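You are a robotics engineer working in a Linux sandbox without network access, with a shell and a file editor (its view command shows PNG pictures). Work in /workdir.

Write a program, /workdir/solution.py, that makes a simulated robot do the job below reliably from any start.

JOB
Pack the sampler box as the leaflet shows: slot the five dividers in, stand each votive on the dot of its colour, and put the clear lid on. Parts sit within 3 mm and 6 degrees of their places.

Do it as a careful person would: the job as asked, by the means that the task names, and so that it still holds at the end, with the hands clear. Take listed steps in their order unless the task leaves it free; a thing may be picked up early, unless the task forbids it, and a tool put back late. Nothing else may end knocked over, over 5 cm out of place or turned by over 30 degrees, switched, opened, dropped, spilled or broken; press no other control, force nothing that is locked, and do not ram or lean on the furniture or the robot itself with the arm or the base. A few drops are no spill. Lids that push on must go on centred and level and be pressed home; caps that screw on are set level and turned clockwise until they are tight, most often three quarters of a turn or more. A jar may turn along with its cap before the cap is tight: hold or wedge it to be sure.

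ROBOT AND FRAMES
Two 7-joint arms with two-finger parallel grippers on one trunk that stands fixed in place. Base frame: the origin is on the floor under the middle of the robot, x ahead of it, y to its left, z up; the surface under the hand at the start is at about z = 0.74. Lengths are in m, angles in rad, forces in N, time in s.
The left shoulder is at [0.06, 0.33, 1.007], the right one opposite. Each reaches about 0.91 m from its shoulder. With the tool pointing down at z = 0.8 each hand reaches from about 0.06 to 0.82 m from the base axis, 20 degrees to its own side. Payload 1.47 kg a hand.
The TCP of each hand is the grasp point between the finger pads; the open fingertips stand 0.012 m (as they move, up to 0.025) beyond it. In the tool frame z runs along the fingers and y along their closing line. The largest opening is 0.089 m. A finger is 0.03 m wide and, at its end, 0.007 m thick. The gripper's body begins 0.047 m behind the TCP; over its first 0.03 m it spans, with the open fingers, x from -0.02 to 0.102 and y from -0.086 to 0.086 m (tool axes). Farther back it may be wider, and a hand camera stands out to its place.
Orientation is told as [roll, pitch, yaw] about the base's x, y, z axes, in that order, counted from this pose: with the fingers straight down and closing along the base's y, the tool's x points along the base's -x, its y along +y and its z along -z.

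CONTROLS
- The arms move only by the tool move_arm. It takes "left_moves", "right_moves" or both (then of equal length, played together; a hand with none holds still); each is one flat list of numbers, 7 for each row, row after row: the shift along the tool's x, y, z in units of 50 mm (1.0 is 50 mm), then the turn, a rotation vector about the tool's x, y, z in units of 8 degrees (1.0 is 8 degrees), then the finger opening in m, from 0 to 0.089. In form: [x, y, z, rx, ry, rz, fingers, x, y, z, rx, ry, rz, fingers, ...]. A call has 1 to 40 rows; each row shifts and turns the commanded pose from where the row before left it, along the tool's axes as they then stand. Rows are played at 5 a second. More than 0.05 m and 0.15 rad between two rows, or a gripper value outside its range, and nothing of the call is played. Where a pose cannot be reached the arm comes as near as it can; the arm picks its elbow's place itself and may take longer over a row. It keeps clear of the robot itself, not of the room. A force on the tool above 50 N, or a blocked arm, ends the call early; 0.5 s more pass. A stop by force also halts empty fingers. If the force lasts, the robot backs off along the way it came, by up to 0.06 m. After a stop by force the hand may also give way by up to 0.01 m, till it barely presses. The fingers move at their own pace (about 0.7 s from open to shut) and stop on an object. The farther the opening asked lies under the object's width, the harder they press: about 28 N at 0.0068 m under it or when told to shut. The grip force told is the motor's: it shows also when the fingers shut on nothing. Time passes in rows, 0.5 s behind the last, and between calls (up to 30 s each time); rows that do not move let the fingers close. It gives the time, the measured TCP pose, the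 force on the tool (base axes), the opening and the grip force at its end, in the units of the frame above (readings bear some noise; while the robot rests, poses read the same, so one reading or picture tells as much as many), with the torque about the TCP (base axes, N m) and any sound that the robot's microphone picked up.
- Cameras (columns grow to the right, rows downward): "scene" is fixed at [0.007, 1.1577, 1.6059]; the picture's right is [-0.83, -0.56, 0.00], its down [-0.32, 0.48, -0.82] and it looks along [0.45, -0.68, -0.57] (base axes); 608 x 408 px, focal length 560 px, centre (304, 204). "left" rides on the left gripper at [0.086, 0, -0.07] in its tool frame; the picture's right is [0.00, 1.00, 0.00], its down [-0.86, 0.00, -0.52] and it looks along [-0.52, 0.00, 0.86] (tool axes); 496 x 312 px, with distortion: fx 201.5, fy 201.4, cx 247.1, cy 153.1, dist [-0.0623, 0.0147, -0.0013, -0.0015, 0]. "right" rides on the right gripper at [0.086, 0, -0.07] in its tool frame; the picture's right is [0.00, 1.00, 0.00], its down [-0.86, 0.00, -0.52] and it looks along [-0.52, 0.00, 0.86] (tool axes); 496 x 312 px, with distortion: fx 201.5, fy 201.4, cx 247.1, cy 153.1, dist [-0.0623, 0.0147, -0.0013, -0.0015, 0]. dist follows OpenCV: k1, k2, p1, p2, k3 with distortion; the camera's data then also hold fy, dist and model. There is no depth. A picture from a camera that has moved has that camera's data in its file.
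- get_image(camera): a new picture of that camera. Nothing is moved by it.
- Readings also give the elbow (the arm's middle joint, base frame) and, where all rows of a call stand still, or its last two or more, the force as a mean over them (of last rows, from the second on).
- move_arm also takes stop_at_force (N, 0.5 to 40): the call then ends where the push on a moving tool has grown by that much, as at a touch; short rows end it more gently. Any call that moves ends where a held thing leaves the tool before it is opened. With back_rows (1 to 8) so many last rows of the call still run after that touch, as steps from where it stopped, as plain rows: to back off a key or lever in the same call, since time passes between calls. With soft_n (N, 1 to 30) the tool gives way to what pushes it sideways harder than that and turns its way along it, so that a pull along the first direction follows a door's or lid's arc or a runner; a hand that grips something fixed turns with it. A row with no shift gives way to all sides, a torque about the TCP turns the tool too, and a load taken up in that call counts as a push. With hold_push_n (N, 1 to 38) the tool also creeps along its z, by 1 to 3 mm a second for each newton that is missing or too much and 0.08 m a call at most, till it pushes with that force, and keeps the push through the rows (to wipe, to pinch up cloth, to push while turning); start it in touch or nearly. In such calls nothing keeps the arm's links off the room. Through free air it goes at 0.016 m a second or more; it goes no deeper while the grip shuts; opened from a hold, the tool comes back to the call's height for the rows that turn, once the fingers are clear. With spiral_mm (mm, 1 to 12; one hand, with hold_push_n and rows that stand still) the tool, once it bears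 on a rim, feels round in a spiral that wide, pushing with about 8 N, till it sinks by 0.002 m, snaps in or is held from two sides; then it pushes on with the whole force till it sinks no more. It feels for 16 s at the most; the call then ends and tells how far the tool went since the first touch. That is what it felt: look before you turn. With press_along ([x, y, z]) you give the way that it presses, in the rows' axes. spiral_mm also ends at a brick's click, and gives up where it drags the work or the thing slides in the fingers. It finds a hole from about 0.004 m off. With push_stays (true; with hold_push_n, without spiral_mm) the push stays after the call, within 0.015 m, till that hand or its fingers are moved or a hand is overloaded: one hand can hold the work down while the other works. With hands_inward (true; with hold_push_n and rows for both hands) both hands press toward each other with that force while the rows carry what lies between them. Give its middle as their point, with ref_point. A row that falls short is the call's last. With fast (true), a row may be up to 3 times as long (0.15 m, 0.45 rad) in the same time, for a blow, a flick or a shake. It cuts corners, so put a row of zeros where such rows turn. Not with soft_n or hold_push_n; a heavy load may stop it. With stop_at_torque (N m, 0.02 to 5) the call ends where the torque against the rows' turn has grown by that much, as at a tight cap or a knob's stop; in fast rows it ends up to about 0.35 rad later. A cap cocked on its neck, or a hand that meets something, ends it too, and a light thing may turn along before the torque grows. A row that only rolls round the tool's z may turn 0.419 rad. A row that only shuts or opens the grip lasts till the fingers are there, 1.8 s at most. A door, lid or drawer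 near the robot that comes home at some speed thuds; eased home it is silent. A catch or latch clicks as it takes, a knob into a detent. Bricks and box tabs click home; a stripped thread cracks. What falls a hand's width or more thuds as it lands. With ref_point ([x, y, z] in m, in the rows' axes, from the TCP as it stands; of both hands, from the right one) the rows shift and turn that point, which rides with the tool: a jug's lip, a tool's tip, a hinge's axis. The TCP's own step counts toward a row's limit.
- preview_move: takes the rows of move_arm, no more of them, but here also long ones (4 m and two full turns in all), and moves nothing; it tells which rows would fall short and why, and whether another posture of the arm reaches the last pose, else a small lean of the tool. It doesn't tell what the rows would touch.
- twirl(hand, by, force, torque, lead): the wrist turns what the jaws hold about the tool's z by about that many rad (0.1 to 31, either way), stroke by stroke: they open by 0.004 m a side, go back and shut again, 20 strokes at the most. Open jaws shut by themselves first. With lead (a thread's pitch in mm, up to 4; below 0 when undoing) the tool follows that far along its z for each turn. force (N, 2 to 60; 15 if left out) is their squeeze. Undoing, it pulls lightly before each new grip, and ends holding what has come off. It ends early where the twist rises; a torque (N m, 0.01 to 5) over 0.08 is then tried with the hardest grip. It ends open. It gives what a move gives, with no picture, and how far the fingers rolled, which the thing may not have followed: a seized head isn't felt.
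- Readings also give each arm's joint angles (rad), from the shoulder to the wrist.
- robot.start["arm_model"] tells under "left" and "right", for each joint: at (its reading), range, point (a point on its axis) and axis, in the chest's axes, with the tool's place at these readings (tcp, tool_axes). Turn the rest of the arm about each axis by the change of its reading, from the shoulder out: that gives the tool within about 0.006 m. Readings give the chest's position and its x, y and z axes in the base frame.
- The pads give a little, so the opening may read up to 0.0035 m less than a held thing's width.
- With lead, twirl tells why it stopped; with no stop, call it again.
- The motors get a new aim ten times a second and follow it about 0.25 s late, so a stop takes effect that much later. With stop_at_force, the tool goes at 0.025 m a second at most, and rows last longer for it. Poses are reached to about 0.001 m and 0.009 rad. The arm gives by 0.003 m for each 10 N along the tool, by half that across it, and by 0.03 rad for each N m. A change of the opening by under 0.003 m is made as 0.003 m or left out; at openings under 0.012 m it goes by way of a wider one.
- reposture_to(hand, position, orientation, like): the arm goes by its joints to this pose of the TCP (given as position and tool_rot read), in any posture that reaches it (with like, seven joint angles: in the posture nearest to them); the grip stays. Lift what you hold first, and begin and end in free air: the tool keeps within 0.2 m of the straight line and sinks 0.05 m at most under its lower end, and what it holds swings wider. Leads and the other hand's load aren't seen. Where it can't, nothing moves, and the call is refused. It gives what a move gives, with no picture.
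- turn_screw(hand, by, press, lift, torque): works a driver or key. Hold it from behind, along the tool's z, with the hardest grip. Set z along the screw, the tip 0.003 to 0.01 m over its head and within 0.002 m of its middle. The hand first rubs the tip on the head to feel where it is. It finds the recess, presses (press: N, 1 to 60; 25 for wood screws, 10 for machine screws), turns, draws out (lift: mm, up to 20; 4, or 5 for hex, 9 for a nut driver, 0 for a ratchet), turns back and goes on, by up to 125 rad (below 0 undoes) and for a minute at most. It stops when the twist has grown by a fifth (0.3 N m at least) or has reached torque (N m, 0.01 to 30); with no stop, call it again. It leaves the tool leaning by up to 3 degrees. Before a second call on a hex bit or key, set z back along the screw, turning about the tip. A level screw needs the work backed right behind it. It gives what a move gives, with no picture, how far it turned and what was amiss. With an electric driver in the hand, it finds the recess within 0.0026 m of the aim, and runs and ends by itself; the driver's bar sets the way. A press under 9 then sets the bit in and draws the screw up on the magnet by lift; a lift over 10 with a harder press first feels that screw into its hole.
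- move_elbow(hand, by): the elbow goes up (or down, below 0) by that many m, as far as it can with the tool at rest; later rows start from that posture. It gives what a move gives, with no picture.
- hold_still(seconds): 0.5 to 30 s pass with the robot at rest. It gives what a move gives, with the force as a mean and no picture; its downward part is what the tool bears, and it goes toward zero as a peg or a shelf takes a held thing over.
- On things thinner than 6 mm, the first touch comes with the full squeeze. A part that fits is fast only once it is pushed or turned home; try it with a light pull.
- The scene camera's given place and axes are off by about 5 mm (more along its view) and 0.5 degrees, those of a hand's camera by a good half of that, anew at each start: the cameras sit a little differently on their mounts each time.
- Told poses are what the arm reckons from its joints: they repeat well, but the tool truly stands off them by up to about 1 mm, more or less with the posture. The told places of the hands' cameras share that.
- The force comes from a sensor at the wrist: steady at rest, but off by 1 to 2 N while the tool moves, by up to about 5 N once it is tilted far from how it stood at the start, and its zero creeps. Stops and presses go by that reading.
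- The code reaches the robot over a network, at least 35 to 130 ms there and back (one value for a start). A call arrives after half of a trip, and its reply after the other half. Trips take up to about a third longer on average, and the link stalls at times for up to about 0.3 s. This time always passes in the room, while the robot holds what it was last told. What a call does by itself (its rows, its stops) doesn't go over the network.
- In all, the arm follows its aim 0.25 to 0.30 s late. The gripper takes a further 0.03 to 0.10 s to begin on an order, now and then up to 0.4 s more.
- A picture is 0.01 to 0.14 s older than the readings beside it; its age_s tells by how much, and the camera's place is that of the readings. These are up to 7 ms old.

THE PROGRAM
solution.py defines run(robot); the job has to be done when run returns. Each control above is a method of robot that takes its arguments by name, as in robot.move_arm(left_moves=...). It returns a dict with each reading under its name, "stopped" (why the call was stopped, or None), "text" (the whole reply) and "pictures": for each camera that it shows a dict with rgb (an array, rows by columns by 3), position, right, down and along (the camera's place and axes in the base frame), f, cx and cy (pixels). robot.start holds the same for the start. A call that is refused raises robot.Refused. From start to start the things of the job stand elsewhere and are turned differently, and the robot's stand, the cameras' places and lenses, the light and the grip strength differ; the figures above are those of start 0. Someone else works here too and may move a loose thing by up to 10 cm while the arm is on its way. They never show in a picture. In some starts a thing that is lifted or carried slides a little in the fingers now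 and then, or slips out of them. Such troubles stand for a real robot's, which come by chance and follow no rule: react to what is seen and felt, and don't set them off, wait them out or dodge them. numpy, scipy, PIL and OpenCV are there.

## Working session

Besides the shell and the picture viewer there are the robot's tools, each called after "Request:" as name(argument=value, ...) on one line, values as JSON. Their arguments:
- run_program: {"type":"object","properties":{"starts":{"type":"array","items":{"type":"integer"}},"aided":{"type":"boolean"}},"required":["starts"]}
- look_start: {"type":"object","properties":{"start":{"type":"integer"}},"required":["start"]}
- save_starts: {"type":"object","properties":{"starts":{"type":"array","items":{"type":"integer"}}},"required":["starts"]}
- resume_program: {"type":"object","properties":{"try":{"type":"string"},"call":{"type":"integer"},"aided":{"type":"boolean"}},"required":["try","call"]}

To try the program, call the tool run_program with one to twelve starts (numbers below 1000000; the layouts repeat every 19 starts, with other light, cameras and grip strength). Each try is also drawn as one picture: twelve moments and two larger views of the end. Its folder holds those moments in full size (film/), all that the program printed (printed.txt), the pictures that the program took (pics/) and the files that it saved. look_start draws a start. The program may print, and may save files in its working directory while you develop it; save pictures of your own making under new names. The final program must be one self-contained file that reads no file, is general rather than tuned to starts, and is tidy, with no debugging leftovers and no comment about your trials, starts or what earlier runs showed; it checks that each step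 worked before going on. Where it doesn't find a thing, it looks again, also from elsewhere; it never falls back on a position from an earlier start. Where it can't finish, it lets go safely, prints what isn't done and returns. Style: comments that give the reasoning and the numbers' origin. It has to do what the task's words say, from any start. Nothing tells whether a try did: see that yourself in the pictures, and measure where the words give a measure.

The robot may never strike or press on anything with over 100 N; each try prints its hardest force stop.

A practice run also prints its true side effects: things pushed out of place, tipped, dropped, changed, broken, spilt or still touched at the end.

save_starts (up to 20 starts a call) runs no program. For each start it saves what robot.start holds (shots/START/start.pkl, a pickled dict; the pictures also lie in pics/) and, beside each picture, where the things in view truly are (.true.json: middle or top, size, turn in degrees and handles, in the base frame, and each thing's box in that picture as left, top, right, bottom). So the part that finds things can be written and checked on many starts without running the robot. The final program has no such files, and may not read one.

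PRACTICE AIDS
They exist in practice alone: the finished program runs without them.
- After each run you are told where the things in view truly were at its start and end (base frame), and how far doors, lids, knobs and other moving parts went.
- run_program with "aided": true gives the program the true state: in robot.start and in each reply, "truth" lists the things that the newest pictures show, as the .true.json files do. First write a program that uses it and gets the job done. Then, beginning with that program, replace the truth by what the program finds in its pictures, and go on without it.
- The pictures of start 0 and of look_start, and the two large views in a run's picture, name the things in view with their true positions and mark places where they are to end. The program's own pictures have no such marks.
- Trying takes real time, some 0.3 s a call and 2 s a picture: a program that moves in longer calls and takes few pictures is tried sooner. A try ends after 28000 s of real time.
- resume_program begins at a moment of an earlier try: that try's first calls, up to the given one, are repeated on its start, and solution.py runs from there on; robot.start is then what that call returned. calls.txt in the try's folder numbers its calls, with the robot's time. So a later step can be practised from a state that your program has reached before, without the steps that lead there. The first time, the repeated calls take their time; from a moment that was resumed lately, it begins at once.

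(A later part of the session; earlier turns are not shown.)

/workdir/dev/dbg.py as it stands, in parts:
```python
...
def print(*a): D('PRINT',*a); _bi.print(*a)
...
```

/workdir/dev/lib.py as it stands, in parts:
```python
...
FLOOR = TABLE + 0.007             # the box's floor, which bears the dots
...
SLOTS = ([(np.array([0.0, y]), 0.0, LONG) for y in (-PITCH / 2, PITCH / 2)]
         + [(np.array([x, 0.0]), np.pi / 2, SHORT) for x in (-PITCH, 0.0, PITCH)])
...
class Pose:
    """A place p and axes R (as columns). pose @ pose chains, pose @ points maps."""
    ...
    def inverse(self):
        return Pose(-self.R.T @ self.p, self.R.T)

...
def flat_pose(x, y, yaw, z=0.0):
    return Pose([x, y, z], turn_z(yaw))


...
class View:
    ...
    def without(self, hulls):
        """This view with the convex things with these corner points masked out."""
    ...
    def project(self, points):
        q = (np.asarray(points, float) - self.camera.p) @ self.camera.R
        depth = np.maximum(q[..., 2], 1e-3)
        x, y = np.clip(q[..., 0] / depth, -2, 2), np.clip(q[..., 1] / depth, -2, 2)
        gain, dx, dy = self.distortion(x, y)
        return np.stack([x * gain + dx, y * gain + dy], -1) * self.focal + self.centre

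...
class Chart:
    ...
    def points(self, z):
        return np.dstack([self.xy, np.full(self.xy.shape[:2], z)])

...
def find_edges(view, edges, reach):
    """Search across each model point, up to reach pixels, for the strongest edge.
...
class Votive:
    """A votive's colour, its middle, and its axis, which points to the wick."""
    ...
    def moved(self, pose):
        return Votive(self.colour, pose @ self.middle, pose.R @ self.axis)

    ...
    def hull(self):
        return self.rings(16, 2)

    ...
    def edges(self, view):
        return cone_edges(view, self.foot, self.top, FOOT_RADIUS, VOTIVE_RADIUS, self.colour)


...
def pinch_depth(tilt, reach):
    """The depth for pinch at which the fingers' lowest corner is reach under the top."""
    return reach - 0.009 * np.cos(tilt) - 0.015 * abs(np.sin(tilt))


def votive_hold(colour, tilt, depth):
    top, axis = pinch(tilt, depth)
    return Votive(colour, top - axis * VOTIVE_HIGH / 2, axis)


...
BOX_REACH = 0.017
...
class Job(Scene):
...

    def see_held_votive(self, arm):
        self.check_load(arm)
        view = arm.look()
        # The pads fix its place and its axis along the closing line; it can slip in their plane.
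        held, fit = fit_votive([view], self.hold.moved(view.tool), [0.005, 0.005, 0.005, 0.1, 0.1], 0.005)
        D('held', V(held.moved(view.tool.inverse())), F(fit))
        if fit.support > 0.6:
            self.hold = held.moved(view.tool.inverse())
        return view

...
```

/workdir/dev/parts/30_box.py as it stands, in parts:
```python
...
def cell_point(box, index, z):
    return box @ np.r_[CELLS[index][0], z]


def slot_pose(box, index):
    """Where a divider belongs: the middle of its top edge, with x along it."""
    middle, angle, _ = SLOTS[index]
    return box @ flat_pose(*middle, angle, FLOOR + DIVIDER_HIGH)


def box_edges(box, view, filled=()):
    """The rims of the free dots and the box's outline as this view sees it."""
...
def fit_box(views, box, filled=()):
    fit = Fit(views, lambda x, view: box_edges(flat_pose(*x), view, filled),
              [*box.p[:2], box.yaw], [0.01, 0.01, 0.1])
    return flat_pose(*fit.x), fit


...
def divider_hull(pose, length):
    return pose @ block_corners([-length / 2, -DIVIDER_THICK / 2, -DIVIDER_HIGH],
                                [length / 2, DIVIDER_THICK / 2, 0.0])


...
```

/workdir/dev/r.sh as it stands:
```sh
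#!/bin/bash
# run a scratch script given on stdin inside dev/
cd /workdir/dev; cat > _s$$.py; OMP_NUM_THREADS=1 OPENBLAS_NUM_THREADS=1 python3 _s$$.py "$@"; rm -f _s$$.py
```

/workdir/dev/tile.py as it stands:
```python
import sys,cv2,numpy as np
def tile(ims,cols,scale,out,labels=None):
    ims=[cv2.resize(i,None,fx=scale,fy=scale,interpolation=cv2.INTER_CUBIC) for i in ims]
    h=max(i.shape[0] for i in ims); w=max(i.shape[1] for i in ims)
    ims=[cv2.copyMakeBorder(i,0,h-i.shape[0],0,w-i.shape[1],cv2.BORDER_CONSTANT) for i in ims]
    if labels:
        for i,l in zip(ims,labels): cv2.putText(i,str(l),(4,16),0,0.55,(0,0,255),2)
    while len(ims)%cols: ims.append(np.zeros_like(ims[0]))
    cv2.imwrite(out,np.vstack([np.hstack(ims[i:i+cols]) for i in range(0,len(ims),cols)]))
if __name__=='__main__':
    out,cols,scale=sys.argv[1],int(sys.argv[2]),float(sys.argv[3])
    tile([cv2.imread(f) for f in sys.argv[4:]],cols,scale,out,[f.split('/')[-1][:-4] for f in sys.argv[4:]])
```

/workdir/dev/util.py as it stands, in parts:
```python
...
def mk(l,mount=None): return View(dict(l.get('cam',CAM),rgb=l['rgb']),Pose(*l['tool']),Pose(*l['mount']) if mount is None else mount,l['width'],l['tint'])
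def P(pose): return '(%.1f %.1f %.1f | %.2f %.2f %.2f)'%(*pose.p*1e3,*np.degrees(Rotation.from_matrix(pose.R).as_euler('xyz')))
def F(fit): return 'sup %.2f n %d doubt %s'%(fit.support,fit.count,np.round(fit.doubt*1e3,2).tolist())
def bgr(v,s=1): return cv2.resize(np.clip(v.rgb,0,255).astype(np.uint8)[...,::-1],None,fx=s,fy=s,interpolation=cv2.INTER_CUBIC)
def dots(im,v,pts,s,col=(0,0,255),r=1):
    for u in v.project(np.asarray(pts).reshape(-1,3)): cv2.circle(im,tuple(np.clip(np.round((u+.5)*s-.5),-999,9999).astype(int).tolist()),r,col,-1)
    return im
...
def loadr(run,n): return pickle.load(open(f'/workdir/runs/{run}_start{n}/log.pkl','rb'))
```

Request:
run_program(starts=[3,8,0], aided=true)

```text
start 3: the program ran to its end; ended at 719 s after 402 calls; force stops 0; side effects: votive white0 is still touched; picture: runs/015_start3/film.png
truly, at the start (base frame, m): sampler box middle [0.525, -0.091, 0.757], turned -88.0 degrees; long divider middle [0.619, -0.373, 0.762], turned -90.0 degrees; long divider middle [0.588, -0.373, 0.762], turned -90.0 degrees; short divider middle [0.557, -0.373, 0.762], turned -90.0 degrees; short divider middle [0.526, -0.373, 0.762], turned -90.0 degrees; short divider middle [0.495, -0.373, 0.762], turned -90.0 degrees; votive middle [0.577, 0.22, 0.773], turned -90.0 degrees; votive middle [0.648, 0.066, 0.773], turned -55.0 degrees; votive middle [0.51, 0.153, 0.773], turned -90.0 degrees; votive middle [0.644, 0.22, 0.773], turned -90.0 degrees; votive middle [0.711, 0.086, 0.773], turned -90.0 degrees; votive middle [0.577, 0.153, 0.773], turned -90.0 degrees; votive middle [0.585, 0.333, 0.765], turned 142.0 degrees; votive middle [0.51, 0.086, 0.773], turned -90.0 degrees; votive middle [0.644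, 0.153, 0.773], turned -90.0 degrees; votive middle [0.51, 0.22, 0.773], turned -90.0 degrees
truly, at the end (base frame, m): sampler box middle [0.525, -0.09, 0.757], turned -88.0 degrees; long divider middle [0.499, -0.091, 0.761], turned -88.0 degrees; long divider middle [0.551, -0.089, 0.761], turned -88.0 degrees; short divider middle [0.523, -0.038, 0.761], turned 3.0 degrees; short divider middle [0.526, -0.09, 0.761], turned 2.0 degrees; short divider middle [0.528, -0.142, 0.761], turned 3.0 degrees; votive middle [0.577, 0.22, 0.773], turned -90.0 degrees; votive middle [0.574, -0.062, 0.772], turned -65.0 degrees; votive middle [0.401, 0.3, 0.765], turned -63.0 degrees; votive middle [0.644, 0.22, 0.773], turned -90.0 degrees; votive middle [0.71, 0.086, 0.773], turned -90.0 degrees; votive middle [0.325, 0.453, 0.983], turned -102.0 degrees; votive middle [0.585, 0.333, 0.765], turned 142.0 degrees; votive middle [0.528, -0.166, 0.772], turned -88.0 degrees; votive middle [0.579, -0.165, 0.772], turned -122.0 degrees; votive middle [0.578, -0.116, 0.772], turned -142.0 degrees
stand_votive[1]: the votive met something on the way down
stand_votive[1]: the votive met something on the way down
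stand_votive[2]: the votive met something on the way down
stand_votive[2]: the votive met something on the way down
stand_votive[2]: the votive met something on the way down
stand_votive[2]: the votive met something on the way down
stand_votive[5]: the votive met something on the way down
stand_votive[5]: the votive met something on the way down
stand_votive[5]: the votive met something on the way down
stand_votive[5]: the votive met something on the way down
stand_votive[5]: the votive met something on the way down
stand_votive[5]: the votive met something on the way down
not finished: too many tries

start 8: the program ran to its end; ended at 451 s after 224 calls; force stops 0; side effects: votive yellow0 is still touched; picture: runs/015_start8/film.png
truly, at the start (base frame, m): sampler box middle [0.555, -0.045, 0.757], turned -79.0 degrees; long divider middle [0.619, -0.323, 0.762], turned -90.0 degrees; long divider middle [0.588, -0.323, 0.762], turned -90.0 degrees; short divider middle [0.557, -0.323, 0.762], turned -90.0 degrees; short divider middle [0.526, -0.323, 0.762], turned -90.0 degrees; short divider middle [0.495, -0.323, 0.762], turned -90.0 degrees; votive middle [0.576, 0.27, 0.773], turned -90.0 degrees; votive middle [0.646, 0.126, 0.773], turned 96.0 degrees; votive middle [0.509, 0.203, 0.773], turned -90.0 degrees; votive middle [0.643, 0.27, 0.773], turned -90.0 degrees; votive middle [0.71, 0.136, 0.773], turned -90.0 degrees; votive middle [0.576, 0.203, 0.773], turned -90.0 degrees; votive middle [0.74, 0.296, 0.773], turned -81.0 degrees; votive middle [0.509, 0.136, 0.773], turned -90.0 degrees; votive middle [0.643, 0.203, 0.773], turned -90.0 degrees; votive middle [0.509, 0.27, 0.773], turned -90.0 degrees
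truly, at the end (base frame, m): sampler box middle [0.555, -0.045, 0.757], turned -79.0 degrees; long divider middle [0.529, -0.049, 0.761], turned 101.0 degrees; long divider middle [0.581, -0.04, 0.761], turned 100.0 degrees; short divider middle [0.546, 0.007, 0.761], turned 10.0 degrees; short divider middle [0.555, -0.044, 0.761], turned 10.0 degrees; short divider middle [0.564, -0.096, 0.761], turned 10.0 degrees; votive middle [0.576, 0.27, 0.773], turned -90.0 degrees; votive middle [0.329, 0.45, 0.986], turned 93.0 degrees; votive middle [0.61, -0.059, 0.772], turned -121.0 degrees; votive middle [0.643, 0.27, 0.773], turned -90.0 degrees; votive middle [0.71, 0.136, 0.773], turned -90.0 degrees; votive middle [0.576, 0.203, 0.773], turned -90.0 degrees; votive middle [0.74, 0.296, 0.773], turned -81.0 degrees; votive middle [0.509, 0.136, 0.773], turned -90.0 degrees; votive middle [0.618, -0.112, 0.772], turned -126.0 degrees; votive middle [0.509, 0.27, 0.773], turned -90.0 degrees
stand_votive[2]: the votive met something on the way down
stand_votive[2]: the votive met something on the way down
stand_votive[2]: the votive met something on the way down
stand_votive[2]: the votive met something on the way down
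stand_votive[2]: the votive met something on the way down
stand_votive[2]: the votive met something on the way down
not finished: too many tries

start 0: the program ran to its end; ended at 534 s after 289 calls; force stops 0; side effects: votive white0 is still touched; picture: runs/015_start0/film.png
truly, at the start (base frame, m): sampler box middle [0.575, 0.094, 0.757], turned -83.0 degrees; long divider middle [0.619, -0.173, 0.762], turned -90.0 degrees; long divider middle [0.588, -0.173, 0.762], turned -90.0 degrees; short divider middle [0.557, -0.173, 0.762], turned -90.0 degrees; short divider middle [0.526, -0.173, 0.762], turned -90.0 degrees; short divider middle [0.495, -0.173, 0.762], turned -90.0 degrees; votive middle [0.577, 0.42, 0.773], turned -90.0 degrees; votive middle [0.644, 0.286, 0.773], turned -90.0 degrees; votive middle [0.51, 0.353, 0.773], turned -90.0 degrees; votive middle [0.644, 0.42, 0.773], turned -90.0 degrees; votive middle [0.742, 0.265, 0.773], turned -10.0 degrees; votive middle [0.577, 0.353, 0.773], turned -90.0 degrees; votive middle [0.806, 0.451, 0.765], turned 96.0 degrees; votive middle [0.51, 0.286, 0.773], turned -90.0 degrees; votive middle [0.644, 0.353, 0.773], turned -90.0 degrees; votive middle [0.51, 0.42, 0.773], turned -90.0 degrees
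truly, at the end (base frame, m): sampler box middle [0.574, 0.095, 0.757], turned -83.0 degrees; long divider middle [0.548, 0.092, 0.761], turned 97.0 degrees; long divider middle [0.6, 0.098, 0.761], turned 97.0 degrees; short divider middle [0.567, 0.147, 0.761], turned 7.0 degrees; short divider middle [0.574, 0.095, 0.761], turned -173.0 degrees; short divider middle [0.58, 0.044, 0.761], turned -173.0 degrees; votive middle [0.576, 0.42, 0.773], turned -90.0 degrees; votive middle [0.621, 0.127, 0.772], turned -132.0 degrees; votive middle [0.627, 0.076, 0.772], turned -87.0 degrees; votive middle [0.643, 0.42, 0.773], turned -90.0 degrees; votive middle [0.742, 0.265, 0.773], turned -10.0 degrees; votive middle [0.324, 0.452, 0.983], turned -119.0 degrees; votive middle [0.806, 0.451, 0.765], turned 96.0 degrees; votive middle [0.584, 0.018, 0.772], turned -97.0 degrees; votive middle [0.636, 0.026, 0.772], turned -121.0 degrees; votive middle [0.509, 0.42, 0.773], turned -90.0 degrees
stand_votive[5]: the votive met something on the way down
stand_votive[5]: the votive met something on the way down
stand_votive[5]: the votive met something on the way down
stand_votive[5]: the votive met something on the way down
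stand_votive[5]: the votive met something on the way down
stand_votive[5]: the votive met something on the way down
not finished: too many tries
```

```bash
cd /workdir/runs; for n in 3 8 0; do echo == $n; grep '^seat\|^inserted' 015_start$n/dbg.txt | sed 's/doubt \[[^]]*\]//' | cut -c1-100 | paste - - | head -5;  grep -v '  mv\|\[pic\|^votive\|^divider\|^box\|^place' 015_start$n/dbg.txt | sed -n '/^plan/,$p' | sed 's/doubt \[[^]]*\]//' | cut -c1-160 | head -30; done
```

```text
== 3
inserted (0.1 0.7 -0.2 | 0.00 -0.11 -0.08) [-1.1, -0.3, 4.2] [-0.16, 0.08, -0.03]	seat (0.8 -0.5 0.3 | 0.00 0.19 0.07) sup 1.00 n 128 
inserted (-0.1 0.1 -0.1 | -0.00 0.07 -0.10) [-1.6, -1.2, 4.2] [0.06, 0.02, 0.01]	seat (0.8 -0.3 -0.1 | 0.00 0.10 0.09) sup 1.00 n 128 
inserted (0.7 -0.3 0.4 | 0.11 -0.02 0.26) [-1.5, -0.7, 4.7] [-0.07, 0.1, -0.02]	seat (-0.7 0.0 -0.2 | -0.00 -0.39 0.06) sup 1.00 n 88 
inserted (0.0 0.1 -0.1 | -0.11 0.03 -0.09) [-1.2, -1.0, 4.6] [-0.02, 0.1, -0.01]	seat (-0.2 -0.3 -0.4 | 0.00 -0.05 -0.00) sup 1.00 n 88 
inserted (-0.6 -0.3 -0.1 | -0.17 0.02 0.24) [-1.3, -0.7, 4.2] [-0.05, 0.06, -0.03]	seat (-0.1 -0.1 -0.0 | -0.00 -0.67 0.05) sup 1.00 n 88 
plan left blue(642.2 153.6 773.2 | -0.00 -0.00 1.00)! hold blue(-3.4 0.0 34.8 | 0.17 0.00 -0.98) gap 7.5
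held blue(-2.2 -0.2 34.8 | 0.19 0.03 -0.98) sup 0.83 n 25 
held blue(-1.4 -0.2 33.9 | 0.20 0.02 -0.98) sup 0.83 n 24 
lowered False (0.9 0.1 -2.0 | 0.07 -0.12 0.02) [-0.7, 1.2, 3.4]
check 0 blue(-78.2 -50.6 772.4 | 0.00 0.00 1.00) sup 0.70 n 31  off 1.4
plan left green(507.7 153.2 773.1 | 0.00 0.00 1.00)! hold green(0.0 0.0 32.6 | 0.00 0.00 -1.00) gap 8.1
held green(4.0 0.0 29.5 | 0.07 -0.00 -1.00) sup 0.93 n 25 
held green(4.6 0.1 28.9 | 0.10 0.02 -0.99) sup 0.93 n 25 
held green(5.1 0.1 28.5 | 0.12 0.02 -0.99) sup 0.85 n 23 
aside green(400.0 300.0 765.0 | 0.00 0.00 1.00)
held green(3.3 0.2 27.4 | 0.08 0.01 -1.00) sup 1.00 n 26 
lowered True (0.4 0.0 -3.7 | -0.16 0.14 0.06) [-0.6, -0.1, 1.1]
PRINT stand_votive[1]: the votive met something on the way down
held green(3.1 0.1 27.5 | 0.08 0.00 -1.00) sup 0.96 n 25 
aside green(400.0 300.0 765.0 | 0.00 0.00 1.00)
held green(3.1 0.1 27.5 | 0.08 -0.00 -1.00) sup 0.96 n 25 
lowered True (0.3 0.4 -3.2 | 0.00 0.16 -0.40) [0.1, 0.0, 1.3]
PRINT stand_votive[1]: the votive met something on the way down
held green(2.5 0.1 27.9 | 0.07 0.00 -1.00) sup 0.96 n 26 
aside green(400.0 300.0 765.0 | 0.00 0.00 1.00)
held green(2.5 0.1 27.9 | 0.07 0.00 -1.00) sup 0.96 n 26 
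lowered True (0.4 0.1 -2.7 | -0.11 0.26 0.11) [0.0, -0.2, 1.2]
plan left green(508.1 219.6 773.3 | -0.00 -0.00 1.00)! hold green(0.0 0.0 32.6 | 0.00 0.00 -1.00) gap 12.0
held green(3.7 0.1 29.9 | 0.08 0.00 -1.00) sup 0.89 n 24 
held green(2.1 -0.1 32.6 | 0.08 0.02 -1.00) sup 0.62 n 18 
lowered False (0.7 -0.2 -1.4 | -0.06 0.05 0.01) [0.1, -0.3, 2.7]
check 1 green(-28.1 -51.6 772.3 | -0.00 0.00 1.00) sup 0.52 n 23  off 2.2
plan left yellow(646.2 66.2 772.9 | -0.00 0.00 1.00)! hold yellow(0.0 0.0 32.6 | 0.00 0.00 -1.00) gap 12.0
held yellow(3.8 0.1 26.8 | 0.09 0.00 -1.00) sup 1.00 n 26 
held yellow(4.8 0.1 25.9 | 0.12 0.00 -0.99) sup 0.88 n 23 
== 8
inserted (-0.0 -0.4 1.5 | 0.00 0.76 -0.15) [0.0, -0.1, 1.3] [-0.18, -0.01, 0.03]	seat (0.7 -0.4 0.3 | -0.00 0.23 -0.03) sup 1.00 n 128 
inserted (0.1 0.3 -0.2 | -0.11 0.13 0.08) [-0.7, -0.4, 3.0] [-0.13, 0.04, -0.02]	seat (0.4 -0.3 0.4 | 0.00 0.02 0.05) sup 1.00 n 128 
inserted (-0.3 -0.4 -0.1 | 0.00 0.14 -0.11) [-0.2, -0.9, 3.5] [-0.01, 0.22, 0.04]	seat (0.2 -0.1 0.2 | -0.00 0.25 -0.03) sup 1.00 n 88 
inserted (0.3 -0.2 0.0 | 0.11 -0.14 0.07) [-0.5, -0.3, 2.4] [-0.04, 0.03, 0.03]	seat (-0.2 -0.3 0.0 | 0.00 0.13 0.01) sup 1.00 n 88 
inserted (0.1 0.3 2.8 | 0.11 -0.10 -0.03) [0.1, -0.2, 1.4] [-0.02, 0.1, 0.03]	seat (-0.5 -0.2 -0.2 | -0.00 -0.07 0.03) sup 1.00 n 88 
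plan left blue(642.8 204.1 772.3 | 0.00 -0.00 1.00)! hold blue(-3.4 0.0 34.8 | 0.17 0.00 -0.98) gap 7.6
held blue(-1.6 -0.1 33.3 | 0.17 -0.00 -0.99) sup 0.90 n 28 
held blue(-2.5 -0.1 34.2 | 0.16 0.01 -0.99) sup 0.87 n 26 
lowered False (-0.5 1.3 -0.3 | -0.05 0.12 0.00) [0.0, -1.2, 0.2]
check 0 blue(-77.7 -51.0 772.4 | -0.00 0.00 1.00) sup 0.70 n 31  off 1.0
plan left green(509.0 203.6 772.9 | 0.00 0.00 1.00)! hold green(0.0 0.0 32.6 | 0.00 0.00 -1.00) gap 7.2
held green(0.7 -0.5 33.1 | 0.01 0.02 -1.00) sup 0.82 n 23 
held green(1.3 -0.3 32.6 | 0.01 0.00 -1.00) sup 0.86 n 25 
lowered False (-0.1 -0.3 -1.5 | 0.31 0.13 -0.26) [-0.3, 0.4, 2.9]
check 1 green(-24.2 -51.8 772.2 | 0.00 0.00 1.00) sup 0.64 n 28  off 1.8
plan left yellow(646.3 126.5 774.1 | -0.00 0.00 1.00)! hold yellow(0.0 0.0 32.6 | 0.00 0.00 -1.00) gap 12.0
held yellow(2.7 -0.0 31.0 | 0.06 0.00 -1.00) sup 0.93 n 27 
held yellow(2.7 -0.1 31.0 | 0.06 -0.00 -1.00) sup 0.90 n 26 
lowered True (0.4 0.4 -3.6 | 0.02 -0.04 -0.16) [0.1, -0.5, -0.1]
PRINT stand_votive[2]: the votive met something on the way down
held yellow(2.9 -0.1 30.9 | 0.07 -0.00 -1.00) sup 0.93 n 27 
held yellow(2.9 -0.1 30.9 | 0.06 -0.00 -1.00) sup 0.93 n 27 
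lowered True (1.3 0.1 -3.9 | 0.03 0.28 -0.16) [-0.1, -0.4, 0.3]
PRINT stand_votive[2]: the votive met something on the way down
held yellow(2.7 0.0 30.9 | 0.07 0.01 -1.00) sup 0.86 n 24 
held yellow(2.7 0.0 30.9 | 0.06 0.01 -1.00) sup 0.82 n 23 
lowered True (1.0 0.4 -3.6 | -0.17 0.29 -0.19) [0.0, -0.6, 0.0]
PRINT stand_votive[2]: the votive met something on the way down
held yellow(2.6 -0.0 31.0 | 0.08 0.01 -1.00) sup 0.89 n 25 
held yellow(2.7 -0.1 30.9 | 0.07 0.00 -1.00) sup 0.90 n 26 
lowered True (1.2 0.3 -3.8 | 0.00 -0.10 0.15) [0.4, -0.8, 0.0]
PRINT stand_votive[2]: the votive met something on the way down
held yellow(3.0 0.1 30.5 | 0.08 0.01 -1.00) sup 0.89 n 25 
held yellow(2.5 -0.1 31.0 | 0.07 -0.00 -1.00) sup 1.00 n 28 
lowered True (0.7 -0.2 -3.6 | -0.03 -0.03 0.04) [0.1, -0.7, -0.1]
== 0
inserted (1.1 0.7 1.1 | -0.11 0.59 0.26) [-0.2, 1.4, 3.8] [-0.51, -0.09, 0.02]	seat (0.8 -0.0 0.1 | 0.00 0.27 0.09) sup 0.95 n 121 
inserted (-0.2 0.2 -0.2 | 0.00 -0.00 -0.17) [-0.5, -0.8, 3.3] [-0.09, 0.03, 0.01]	seat (0.1 -0.1 0.1 | -0.00 0.14 -0.02) sup 0.96 n 123 
inserted (0.9 -0.2 0.3 | 0.11 -0.03 0.05) [-1.5, -1.1, 3.8] [-0.03, 0.0, -0.03]	seat (-0.6 -0.4 0.1 | 0.00 0.02 0.03) sup 1.00 n 88 
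inserted (-0.1 0.3 0.1 | -0.28 0.06 -0.01) [-0.4, -1.0, 3.3] [-0.01, 0.16, 0.01]	seat (0.2 -0.2 -0.1 | -0.00 -0.28 0.01) sup 1.00 n 88 
inserted (-0.5 -0.5 0.2 | -0.11 0.03 -0.14) [-0.8, -0.8, 4.7] [-0.01, -0.04, 0.0]	seat (0.7 0.0 -0.0 | -0.00 0.25 -0.05) sup 1.00 n 88 
plan left blue(643.6 352.3 773.4 | 0.00 -0.00 1.00)! hold blue(0.0 0.0 32.6 | 0.00 0.00 -1.00) gap 8.2
held blue(-1.1 -0.1 32.9 | -0.08 0.01 -1.00) sup 0.87 n 26 
held blue(6.2 -4.5 39.9 | -0.10 -0.09 -0.99) sup 0.18 n 8 
lowered False (0.0 -0.7 0.1 | 0.12 0.06 0.11) [-0.1, 0.0, 0.0]
check 0 blue(-76.2 -54.3 772.5 | 0.00 0.00 1.00) sup 0.61 n 27  off 2.9
plan left green(507.1 352.3 769.0 | 0.00 -0.00 1.00)! hold green(0.0 0.0 32.6 | 0.00 0.00 -1.00) gap 8.3
held green(3.1 0.3 29.3 | 0.05 -0.01 -1.00) sup 0.96 n 27 
held green(2.3 0.3 30.0 | 0.05 0.04 -1.00) sup 0.79 n 22 
lowered True (0.5 -0.4 -2.7 | 0.01 -0.03 -0.06) [0.0, 0.0, 0.2]
check 1 green(-25.5 -51.2 772.3 | -0.00 0.00 1.00) sup 0.57 n 25  off 1.0
plan left yellow(644.0 284.5 775.0 | -0.00 -0.00 1.00)! hold yellow(0.0 0.0 32.6 | 0.00 0.00 -1.00) gap 12.0
held yellow(2.1 0.4 31.6 | 0.03 -0.00 -1.00) sup 0.90 n 26 
held yellow(2.1 0.5 31.6 | 0.04 0.01 -1.00) sup 0.93 n 26 
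lowered True (0.5 0.2 -2.6 | 0.25 0.00 -0.16) [0.3, 0.1, -0.1]
check 2 yellow(26.1 -50.7 772.4 | 0.00 -0.00 1.00) sup 0.64 n 28  off 1.3
plan left red(721.1 386.2 772.1 | -0.00 0.00 1.00)! hold red(0.0 0.0 32.6 | 0.00 0.00 -1.00) gap 12.0
held red(3.0 0.5 29.2 | 0.05 0.02 -1.00) sup 0.78 n 21 
held red(1.7 0.9 30.0 | -0.00 -0.00 -1.00) sup 0.71 n 20 
lowered False (0.2 -0.4 -1.2 | -0.16 0.19 0.22) [-0.5, -0.1, 2.6]
check 3 red(79.1 -52.3 772.2 | -0.00 0.00 1.00) sup 0.59 n 26  off 1.2
plan left purple(508.9 284.8 772.6 | 0.00 0.00 1.00)! hold purple(0.0 0.0 32.6 | 0.00 0.00 -1.00) gap 12.0
held purple(0.0 0.4 32.7 | -0.01 0.02 -1.00) sup 0.79 n 22 
held purple(-0.2 0.4 32.9 | -0.01 0.02 -1.00) sup 0.82 n 23 
lowered False (-0.9 -0.1 0.5 | -0.13 -0.35 0.00) [-0.1, 0.0, -0.4]
check 4 purple(-78.1 -1.4 772.5 | -0.00 0.00 1.00) sup 0.63 n 26  off 1.4
plan left white(575.5 351.7 773.2 | -0.00 -0.00 1.00)! hold white(-3.4 0.0 34.8 | 0.17 0.00 -0.98) gap 8.7
held white(-1.3 0.6 29.9 | 0.11 0.00 -0.99) sup 0.69 n 20 
held white(-2.3 0.4 35.6 | 0.20 -0.01 -0.98) sup 0.84 n 26 
lowered True (0.9 -0.2 -2.9 | -0.08 -0.19 0.24) [-0.2, -0.1, -0.3]
PRINT stand_votive[5]: the votive met something on the way down
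```

```bash
cd /workdir/dev; ./r.sh <<'E'
from util import *
ims=[]
for n,ks,cols in ((3,(2,),('green',)),(8,(4,),('yellow',)),(0,(1,11),('blue','white'))):
    L=loadr('015',n)
    idx=[i for i,l in enumerate(L) if l['tag'].startswith('see_held')]
    for k,c in zip(ks,cols):
        v=mk(L[idx[k]]); t=np.radians(10) if c=='white' else 0
        h=votive_hold(c,t,pinch_depth(t,BOX_REACH)).moved(v.tool)
        im=bgr(v,4)
        for e in h.edges(v):
            sh=np.broadcast_to(e.shown,len(e.points)); dots(im,v,e.points[sh],4,r=2)
        m=cv2.resize(v.clear,None,fx=4,fy=4); im[(m>0.2)&(m<0.8)]=(255,255,0)
        ims.append(im[520:1248,660:1320]); print(L[idx[k]]['width'])
cv2.imwrite('/workdir/v/a.png',np.vstack([np.hstack(ims[:2]),np.hstack(ims[2:])]))
E
```

```text
0.0367
0.0376
0.0888
0.0376
```

View /workdir/v/a.png

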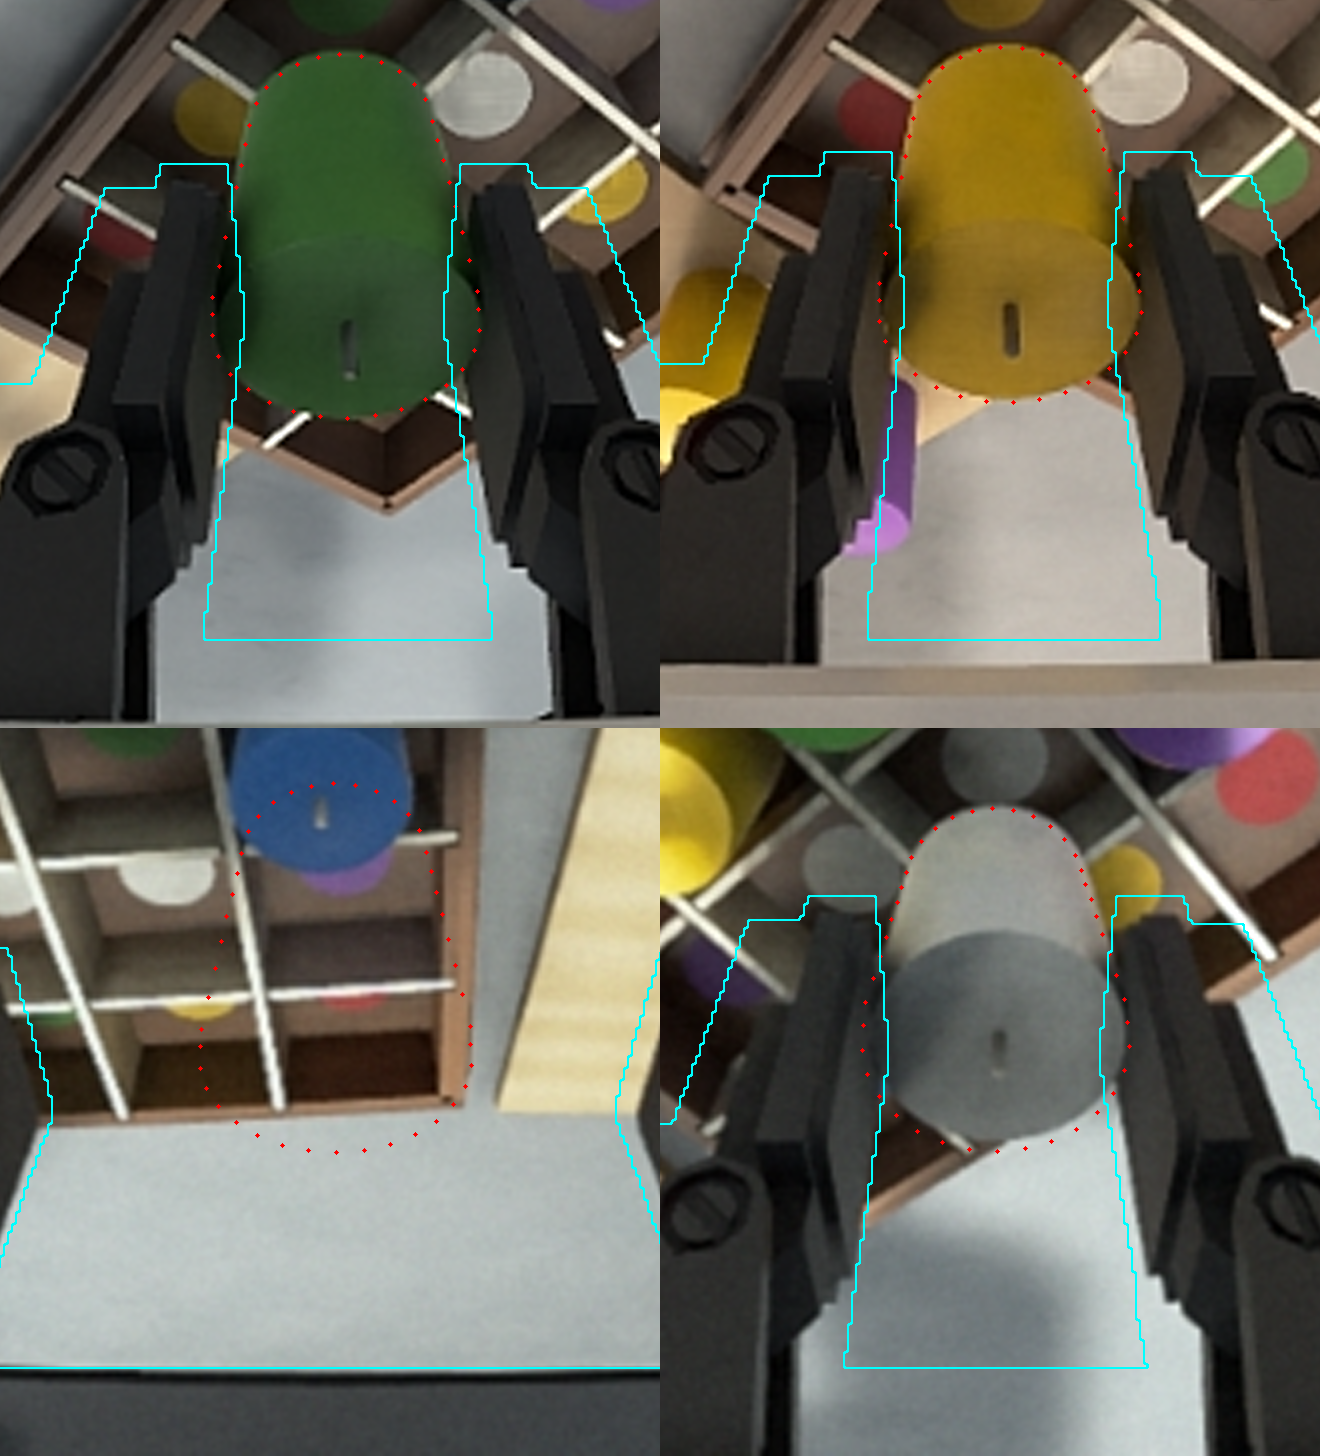

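```bash
cd /workdir/dev; grep -v '^votive' ../runs/015_start0/dbg.txt | sed -n '/^plan/,$p' | sed 's/doubt \[[^]]*\]//' | cut -c1-130 | head -22; ./r.sh <<'E'
from util import *
for n in (3,8,0):
    L=loadr('015',n); out=[]
    for i,l in enumerate(L):
        if l['tag'].startswith('see_held') or l['tag'].startswith('insert_div'):
            tool=Pose(*l['tool'])
            T=[t for t in l['truth'] if 'middle' in t]
            if not T: continue
            t=min(T,key=lambda t:np.linalg.norm(np.array(t['middle'])-tool.p))
            s='%s:%s t%s'%(t['name'][:1],np.round(tool.inverse()@np.array(t['middle'])*1e3).astype(int).tolist(),t.get('tilt'))
            if not out or out[-1]!=s: out.append(s)
    print(n,' '.join(out)[:1500])
print(L[i]['truth'][3])
E
```

```text
plan left blue(643.6 352.3 773.4 | 0.00 -0.00 1.00)! hold blue(0.0 0.0 32.6 | 0.00 0.00 -1.00) gap 8.2
  mv l n=15 t=274.5 p=[643.4, 352.0, 891.3] miss=[-0.3, 0.3, -0.4] [-0.1, 0.0, -0.2] F=[-0.1, -0.2, -0.3] w=0.0499/0 el=[0.23, 0.3
  [pic 44 left take_votive/stand_votive/attempt t=274 cpu=17]
  mv l n=2 t=276.2 p=[643.4, 352.0, 891.3] miss=[0.2, -0.4, -0.8] [-0.1, 0.0, -0.2] F=[-0.3, -0.1, -0.2] w=0.0499/0 el=[0.23, 0.36
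  mv l n=4 t=277.6 p=[643.4, 351.5, 849.8] miss=[0.2, 0.1, 0.7] [-0.1, -0.0, 0.3] F=[-0.2, -0.1, -0.2] w=0.0499/0 el=[0.25, 0.36, 
  mv l n=10 t=280.2 p=[643.2, 351.7, 805.4] miss=[-0.0, -0.1, 0.1] [-0.1, -0.0, 0.3] F=[-0.1, 0.0, -0.2] w=0.0499/0 el=[0.26, 0.36
  mv l n=2 t=281.3 p=[643.1, 351.6, 805.5] miss=[-0.1, 0.0, -0.0] [-0.1, 0.1, 0.2] F=[-0.3, -0.2, 0.0] w=0.0376/28 el=[0.26, 0.36,
  mv l n=8 t=283.5 p=[643.5, 351.2, 866.0] miss=[0.2, 0.4, -0.5] [0.3, -0.1, -0.2] F=[-0.2, 0.1, -0.7] w=0.0376/28 el=[0.24, 0.35,
place gap 5.8
  mv l n=15 t=287.3 p=[634.0, 23.8, 871.5] miss=[-0.0, 0.5, 1.0] [0.1, -0.2, -0.0] F=[-0.3, 0.1, -0.6] w=0.0376/28 el=[0.28, 0.25,
  [pic 45 left see_held_votive/set_votive_in/stand_votive t=287 cpu=18]
held blue(-1.1 -0.1 32.9 | -0.08 0.01 -1.00) sup 0.87 n 26 
box (571.8 93.0 0.0 | 0.00 0.00 97.62) sup 0.57 n 66 
  mv l n=20 t=292.3 p=[629.3, 260.6, 1019.1] miss=[-0.1, 0.1, 0.7] [0.0, 0.0, 0.0] F=[0.0, 0.0, -0.3] w=0.0888/0 el=[0.2, 0.31, 1.
  [pic 46 left view_of/<genexpr>/wide_views t=292 cpu=18]
box (573.1 93.9 0.0 | 0.00 0.00 96.80) sup 0.86 n 143 
place gap 4.8
  mv l n=17 t=297.0 p=[637.6, 23.0, 871.3] miss=[0.1, 0.1, 1.4] [0.1, 0.1, 0.1] F=[-0.1, -0.1, -0.1] w=0.0888/0 el=[0.29, 0.24, 1.
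  [pic 47 left see_held_votive/set_votive_in/stand_votive t=297 cpu=19]
held blue(6.2 -4.5 39.9 | -0.10 -0.09 -0.99) sup 0.18 n 8 
box (572.1 93.9 0.0 | 0.00 0.00 96.87) sup 0.80 n 121 
place gap 4.8
3 
8 
0 
{'name': 'short divider', 'centre': [0.567, 0.147, 0.761], 'size': [0.162, 0.003, 0.028], 'yaw': 7.0, 'tilt': 0, 'foot_top_z': [0.747, 0.775]}
```

```bash
cd /workdir/dev; ./r.sh <<'E'
from util import *
for n in (3,8,0):
    L=loadr('015',n); out=[]
    for i,l in enumerate(L):
        if (l['tag'].startswith('see_held') or l['tag'].startswith('insert_div')) and l['width']<0.05:
            tool=Pose(*l['tool'])
            T=[t for t in l['truth'] if 'centre' in t]
            if not T: continue
            t=min(T,key=lambda t:np.linalg.norm(np.array(t['centre'])-tool.p))
            s='%s:%s t%s'%(t['name'][:1],np.round(tool.inverse()@np.array(t['centre'])*1e3).astype(int).tolist(),t.get('tilt'))
            if not out or out[-1]!=s: out.append(s.replace(' ',''))
    print(n,' '.join(out)[:1100])
L=loadr('015',0)
def showbox(v,box,filled,slotted,hidden=(),s=2):
    cover=list(hidden)+[Votive('red',cell_point(box,i,FLOOR+0.025)).hull() for i in filled]+[divider_hull(slot_pose(box,i),SLOTS[i][2]) for i in slotted]
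    v=v.without(cover); b,f=fit_box([v],box,filled); im=bgr(v,s)
    for e in box_edges(b,v,filled):
        found,nrm,inv,good=find_edges(v,e,2); px=v.project(e.points); err=np.abs(np.sum((px-found)*nrm,1))
        dots(im,v,e.points[inv&good&(err<.8)],s,(0,255,0),2); dots(im,v,e.points[inv&~(good&(err<.8))],s,(0,0,255),2)
    print(P(b),F(f)); return im
box=flat_pose(.5735,.0935,np.radians(96.6))
v=mk(L[45]); a=showbox(v,box,[],range(5),[votive_hold('blue',0,0.008).moved(v.tool).hull()])
i=[i for i,l in enumerate(L) if l['tag'].startswith('see_held')][11]
v=mk(L[i]); b=showbox(v,box,range(5),range(5),[votive_hold('blue',0,0.008).moved(v.tool).hull()])
cv2.imwrite('/workdir/v/a.png',np.vstack([a,b]))
E
```

```text
3 l:[-27,0,23]t0 l:[-26,1,23]t0 l:[-26,0,23]t0 l:[-27,1,22]t0 s:[-1,0,25]t0 s:[-1,0,25]t0 s:[0,0,24]t1 s:[-1,0,24]t0 s:[-1,0,25]t0 s:[-1,0,24]t0 v:[-1,-1,36]t0 v:[-1,-1,35]t1 v:[3,-1,32]t0 v:[2,-1,32]t4 v:[2,-1,32]t4 v:[3,-1,30]t6 v:[2,0,30]t4 v:[2,0,30]t4 v:[2,0,30]t4 v:[1,0,29]t3 v:[2,-1,32]t1 v:[1,-1,33]t5 v:[1,-1,29]t0 v:[2,-1,30]t0 v:[2,-1,30]t6 v:[2,-1,33]t1 v:[2,-1,32]t3 v:[2,-1,33]t4 v:[2,-1,33]t3 v:[2,-1,33]t4 v:[2,-1,33]t3 v:[2,-1,33]t4 v:[2,-1,33]t3 v:[1,-1,32]t3 v:[2,-1,32]t3 v:[28,29,110]t0 v:[36,7,112]t0 v:[2,0,33]t0 v:[3,-1,33]t6 v:[3,-1,33]t6 v:[2,0,34]t6 v:[2,0,33]t0 v:[-2,-1,38]t0 v:[-2,-1,38]t0 v:[-2,0,37]t7 v:[-3,0,38]t6 v:[-3,0,38]t11 v:[-4,-1,37]t12 v:[-3,0,37]t12 v:[-3,-1,38]t12 v:[-4,-1,38]t12 v:[-3,-1,37]t12 v:[-3,-1,38]t12 v:[-4,-1,37]t13 v:[-3,-1,37]t13
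8 l:[-27,0,25]t2 l:[-27,0,25]t2 l:[-27,1,22]t0 l:[-28,0,22]t0 s:[-1,1,25]t0 s:[-1,1,26]t0 s:[-1,0,25]t0 s:[0,1,24]t0 s:[-1,1,28]t0 s:[-2,0,28]t0 v:[-3,0,34]t0 v:[-2,0,34]t0 v:[1,0,33]t0 v:[1,0,34]t1 v:[1,1,34]t0 v:[1,0,34]t4 v:[1,0,34]t3 v:[1,0,34]t3 v:[1,0,34]t3 v:[0,0,33]t3 v:[0,0,34]t3 v:[1,0,34]t4 v:[0,0,34]t3 v:[1,1,33]t4 v:[0,1,33]t3 v:[0,0,34]t2
0 l:[-27,0,25]t2 l:[-27,0,25]t2 l:[-27,0,21]t0 l:[-27,1,21]t0 l:[-27,0,21]t0 s:[-1,1,25]t0 s:[-1,0,25]t0 s:[-2,1,25]t1 s:[-2,1,25]t0 s:[-2,1,25]t0 s:[-2,1,25]t0 s:[-2,0,26]t0 s:[-2,1,25]t0 s:[0,1,24]t0 s:[0,0,24]t0 s:[-1,1,24]t0 v:[1,-2,32]t0 v:[1,-2,32]t1 v:[1,-1,32]t3 v:[1,-1,34]t0 v:[0,-1,33]t2 v:[40,31,100]t0 v:[39,31,99]t0 v:[1,-1,33]t0 v:[0,-1,33]t1 v:[-4,-1,38]t0 v:[-4,-1,38]t4 v:[-4,-2,38]t1 v:[-4,-1,38]t1 v:[-5,-2,38]t0 v:[-4,-1,38]t1 v:[-5,-1,38]t1 v:[-5,-2,38]t2 v:[-5,-1,38]t5 v:[-5,-1,37]t1 v:[-5,-2,38]t3 v:[-5,-2,37]t1
(572.3 93.4 0.0 | 0.00 0.00 97.11) sup 0.65 n 79 doubt [0.1, 0.12, 1.8]
(572.7 93.9 0.0 | 0.00 0.00 96.90) sup 0.85 n 93 doubt [0.06, 0.05, 0.73]
```

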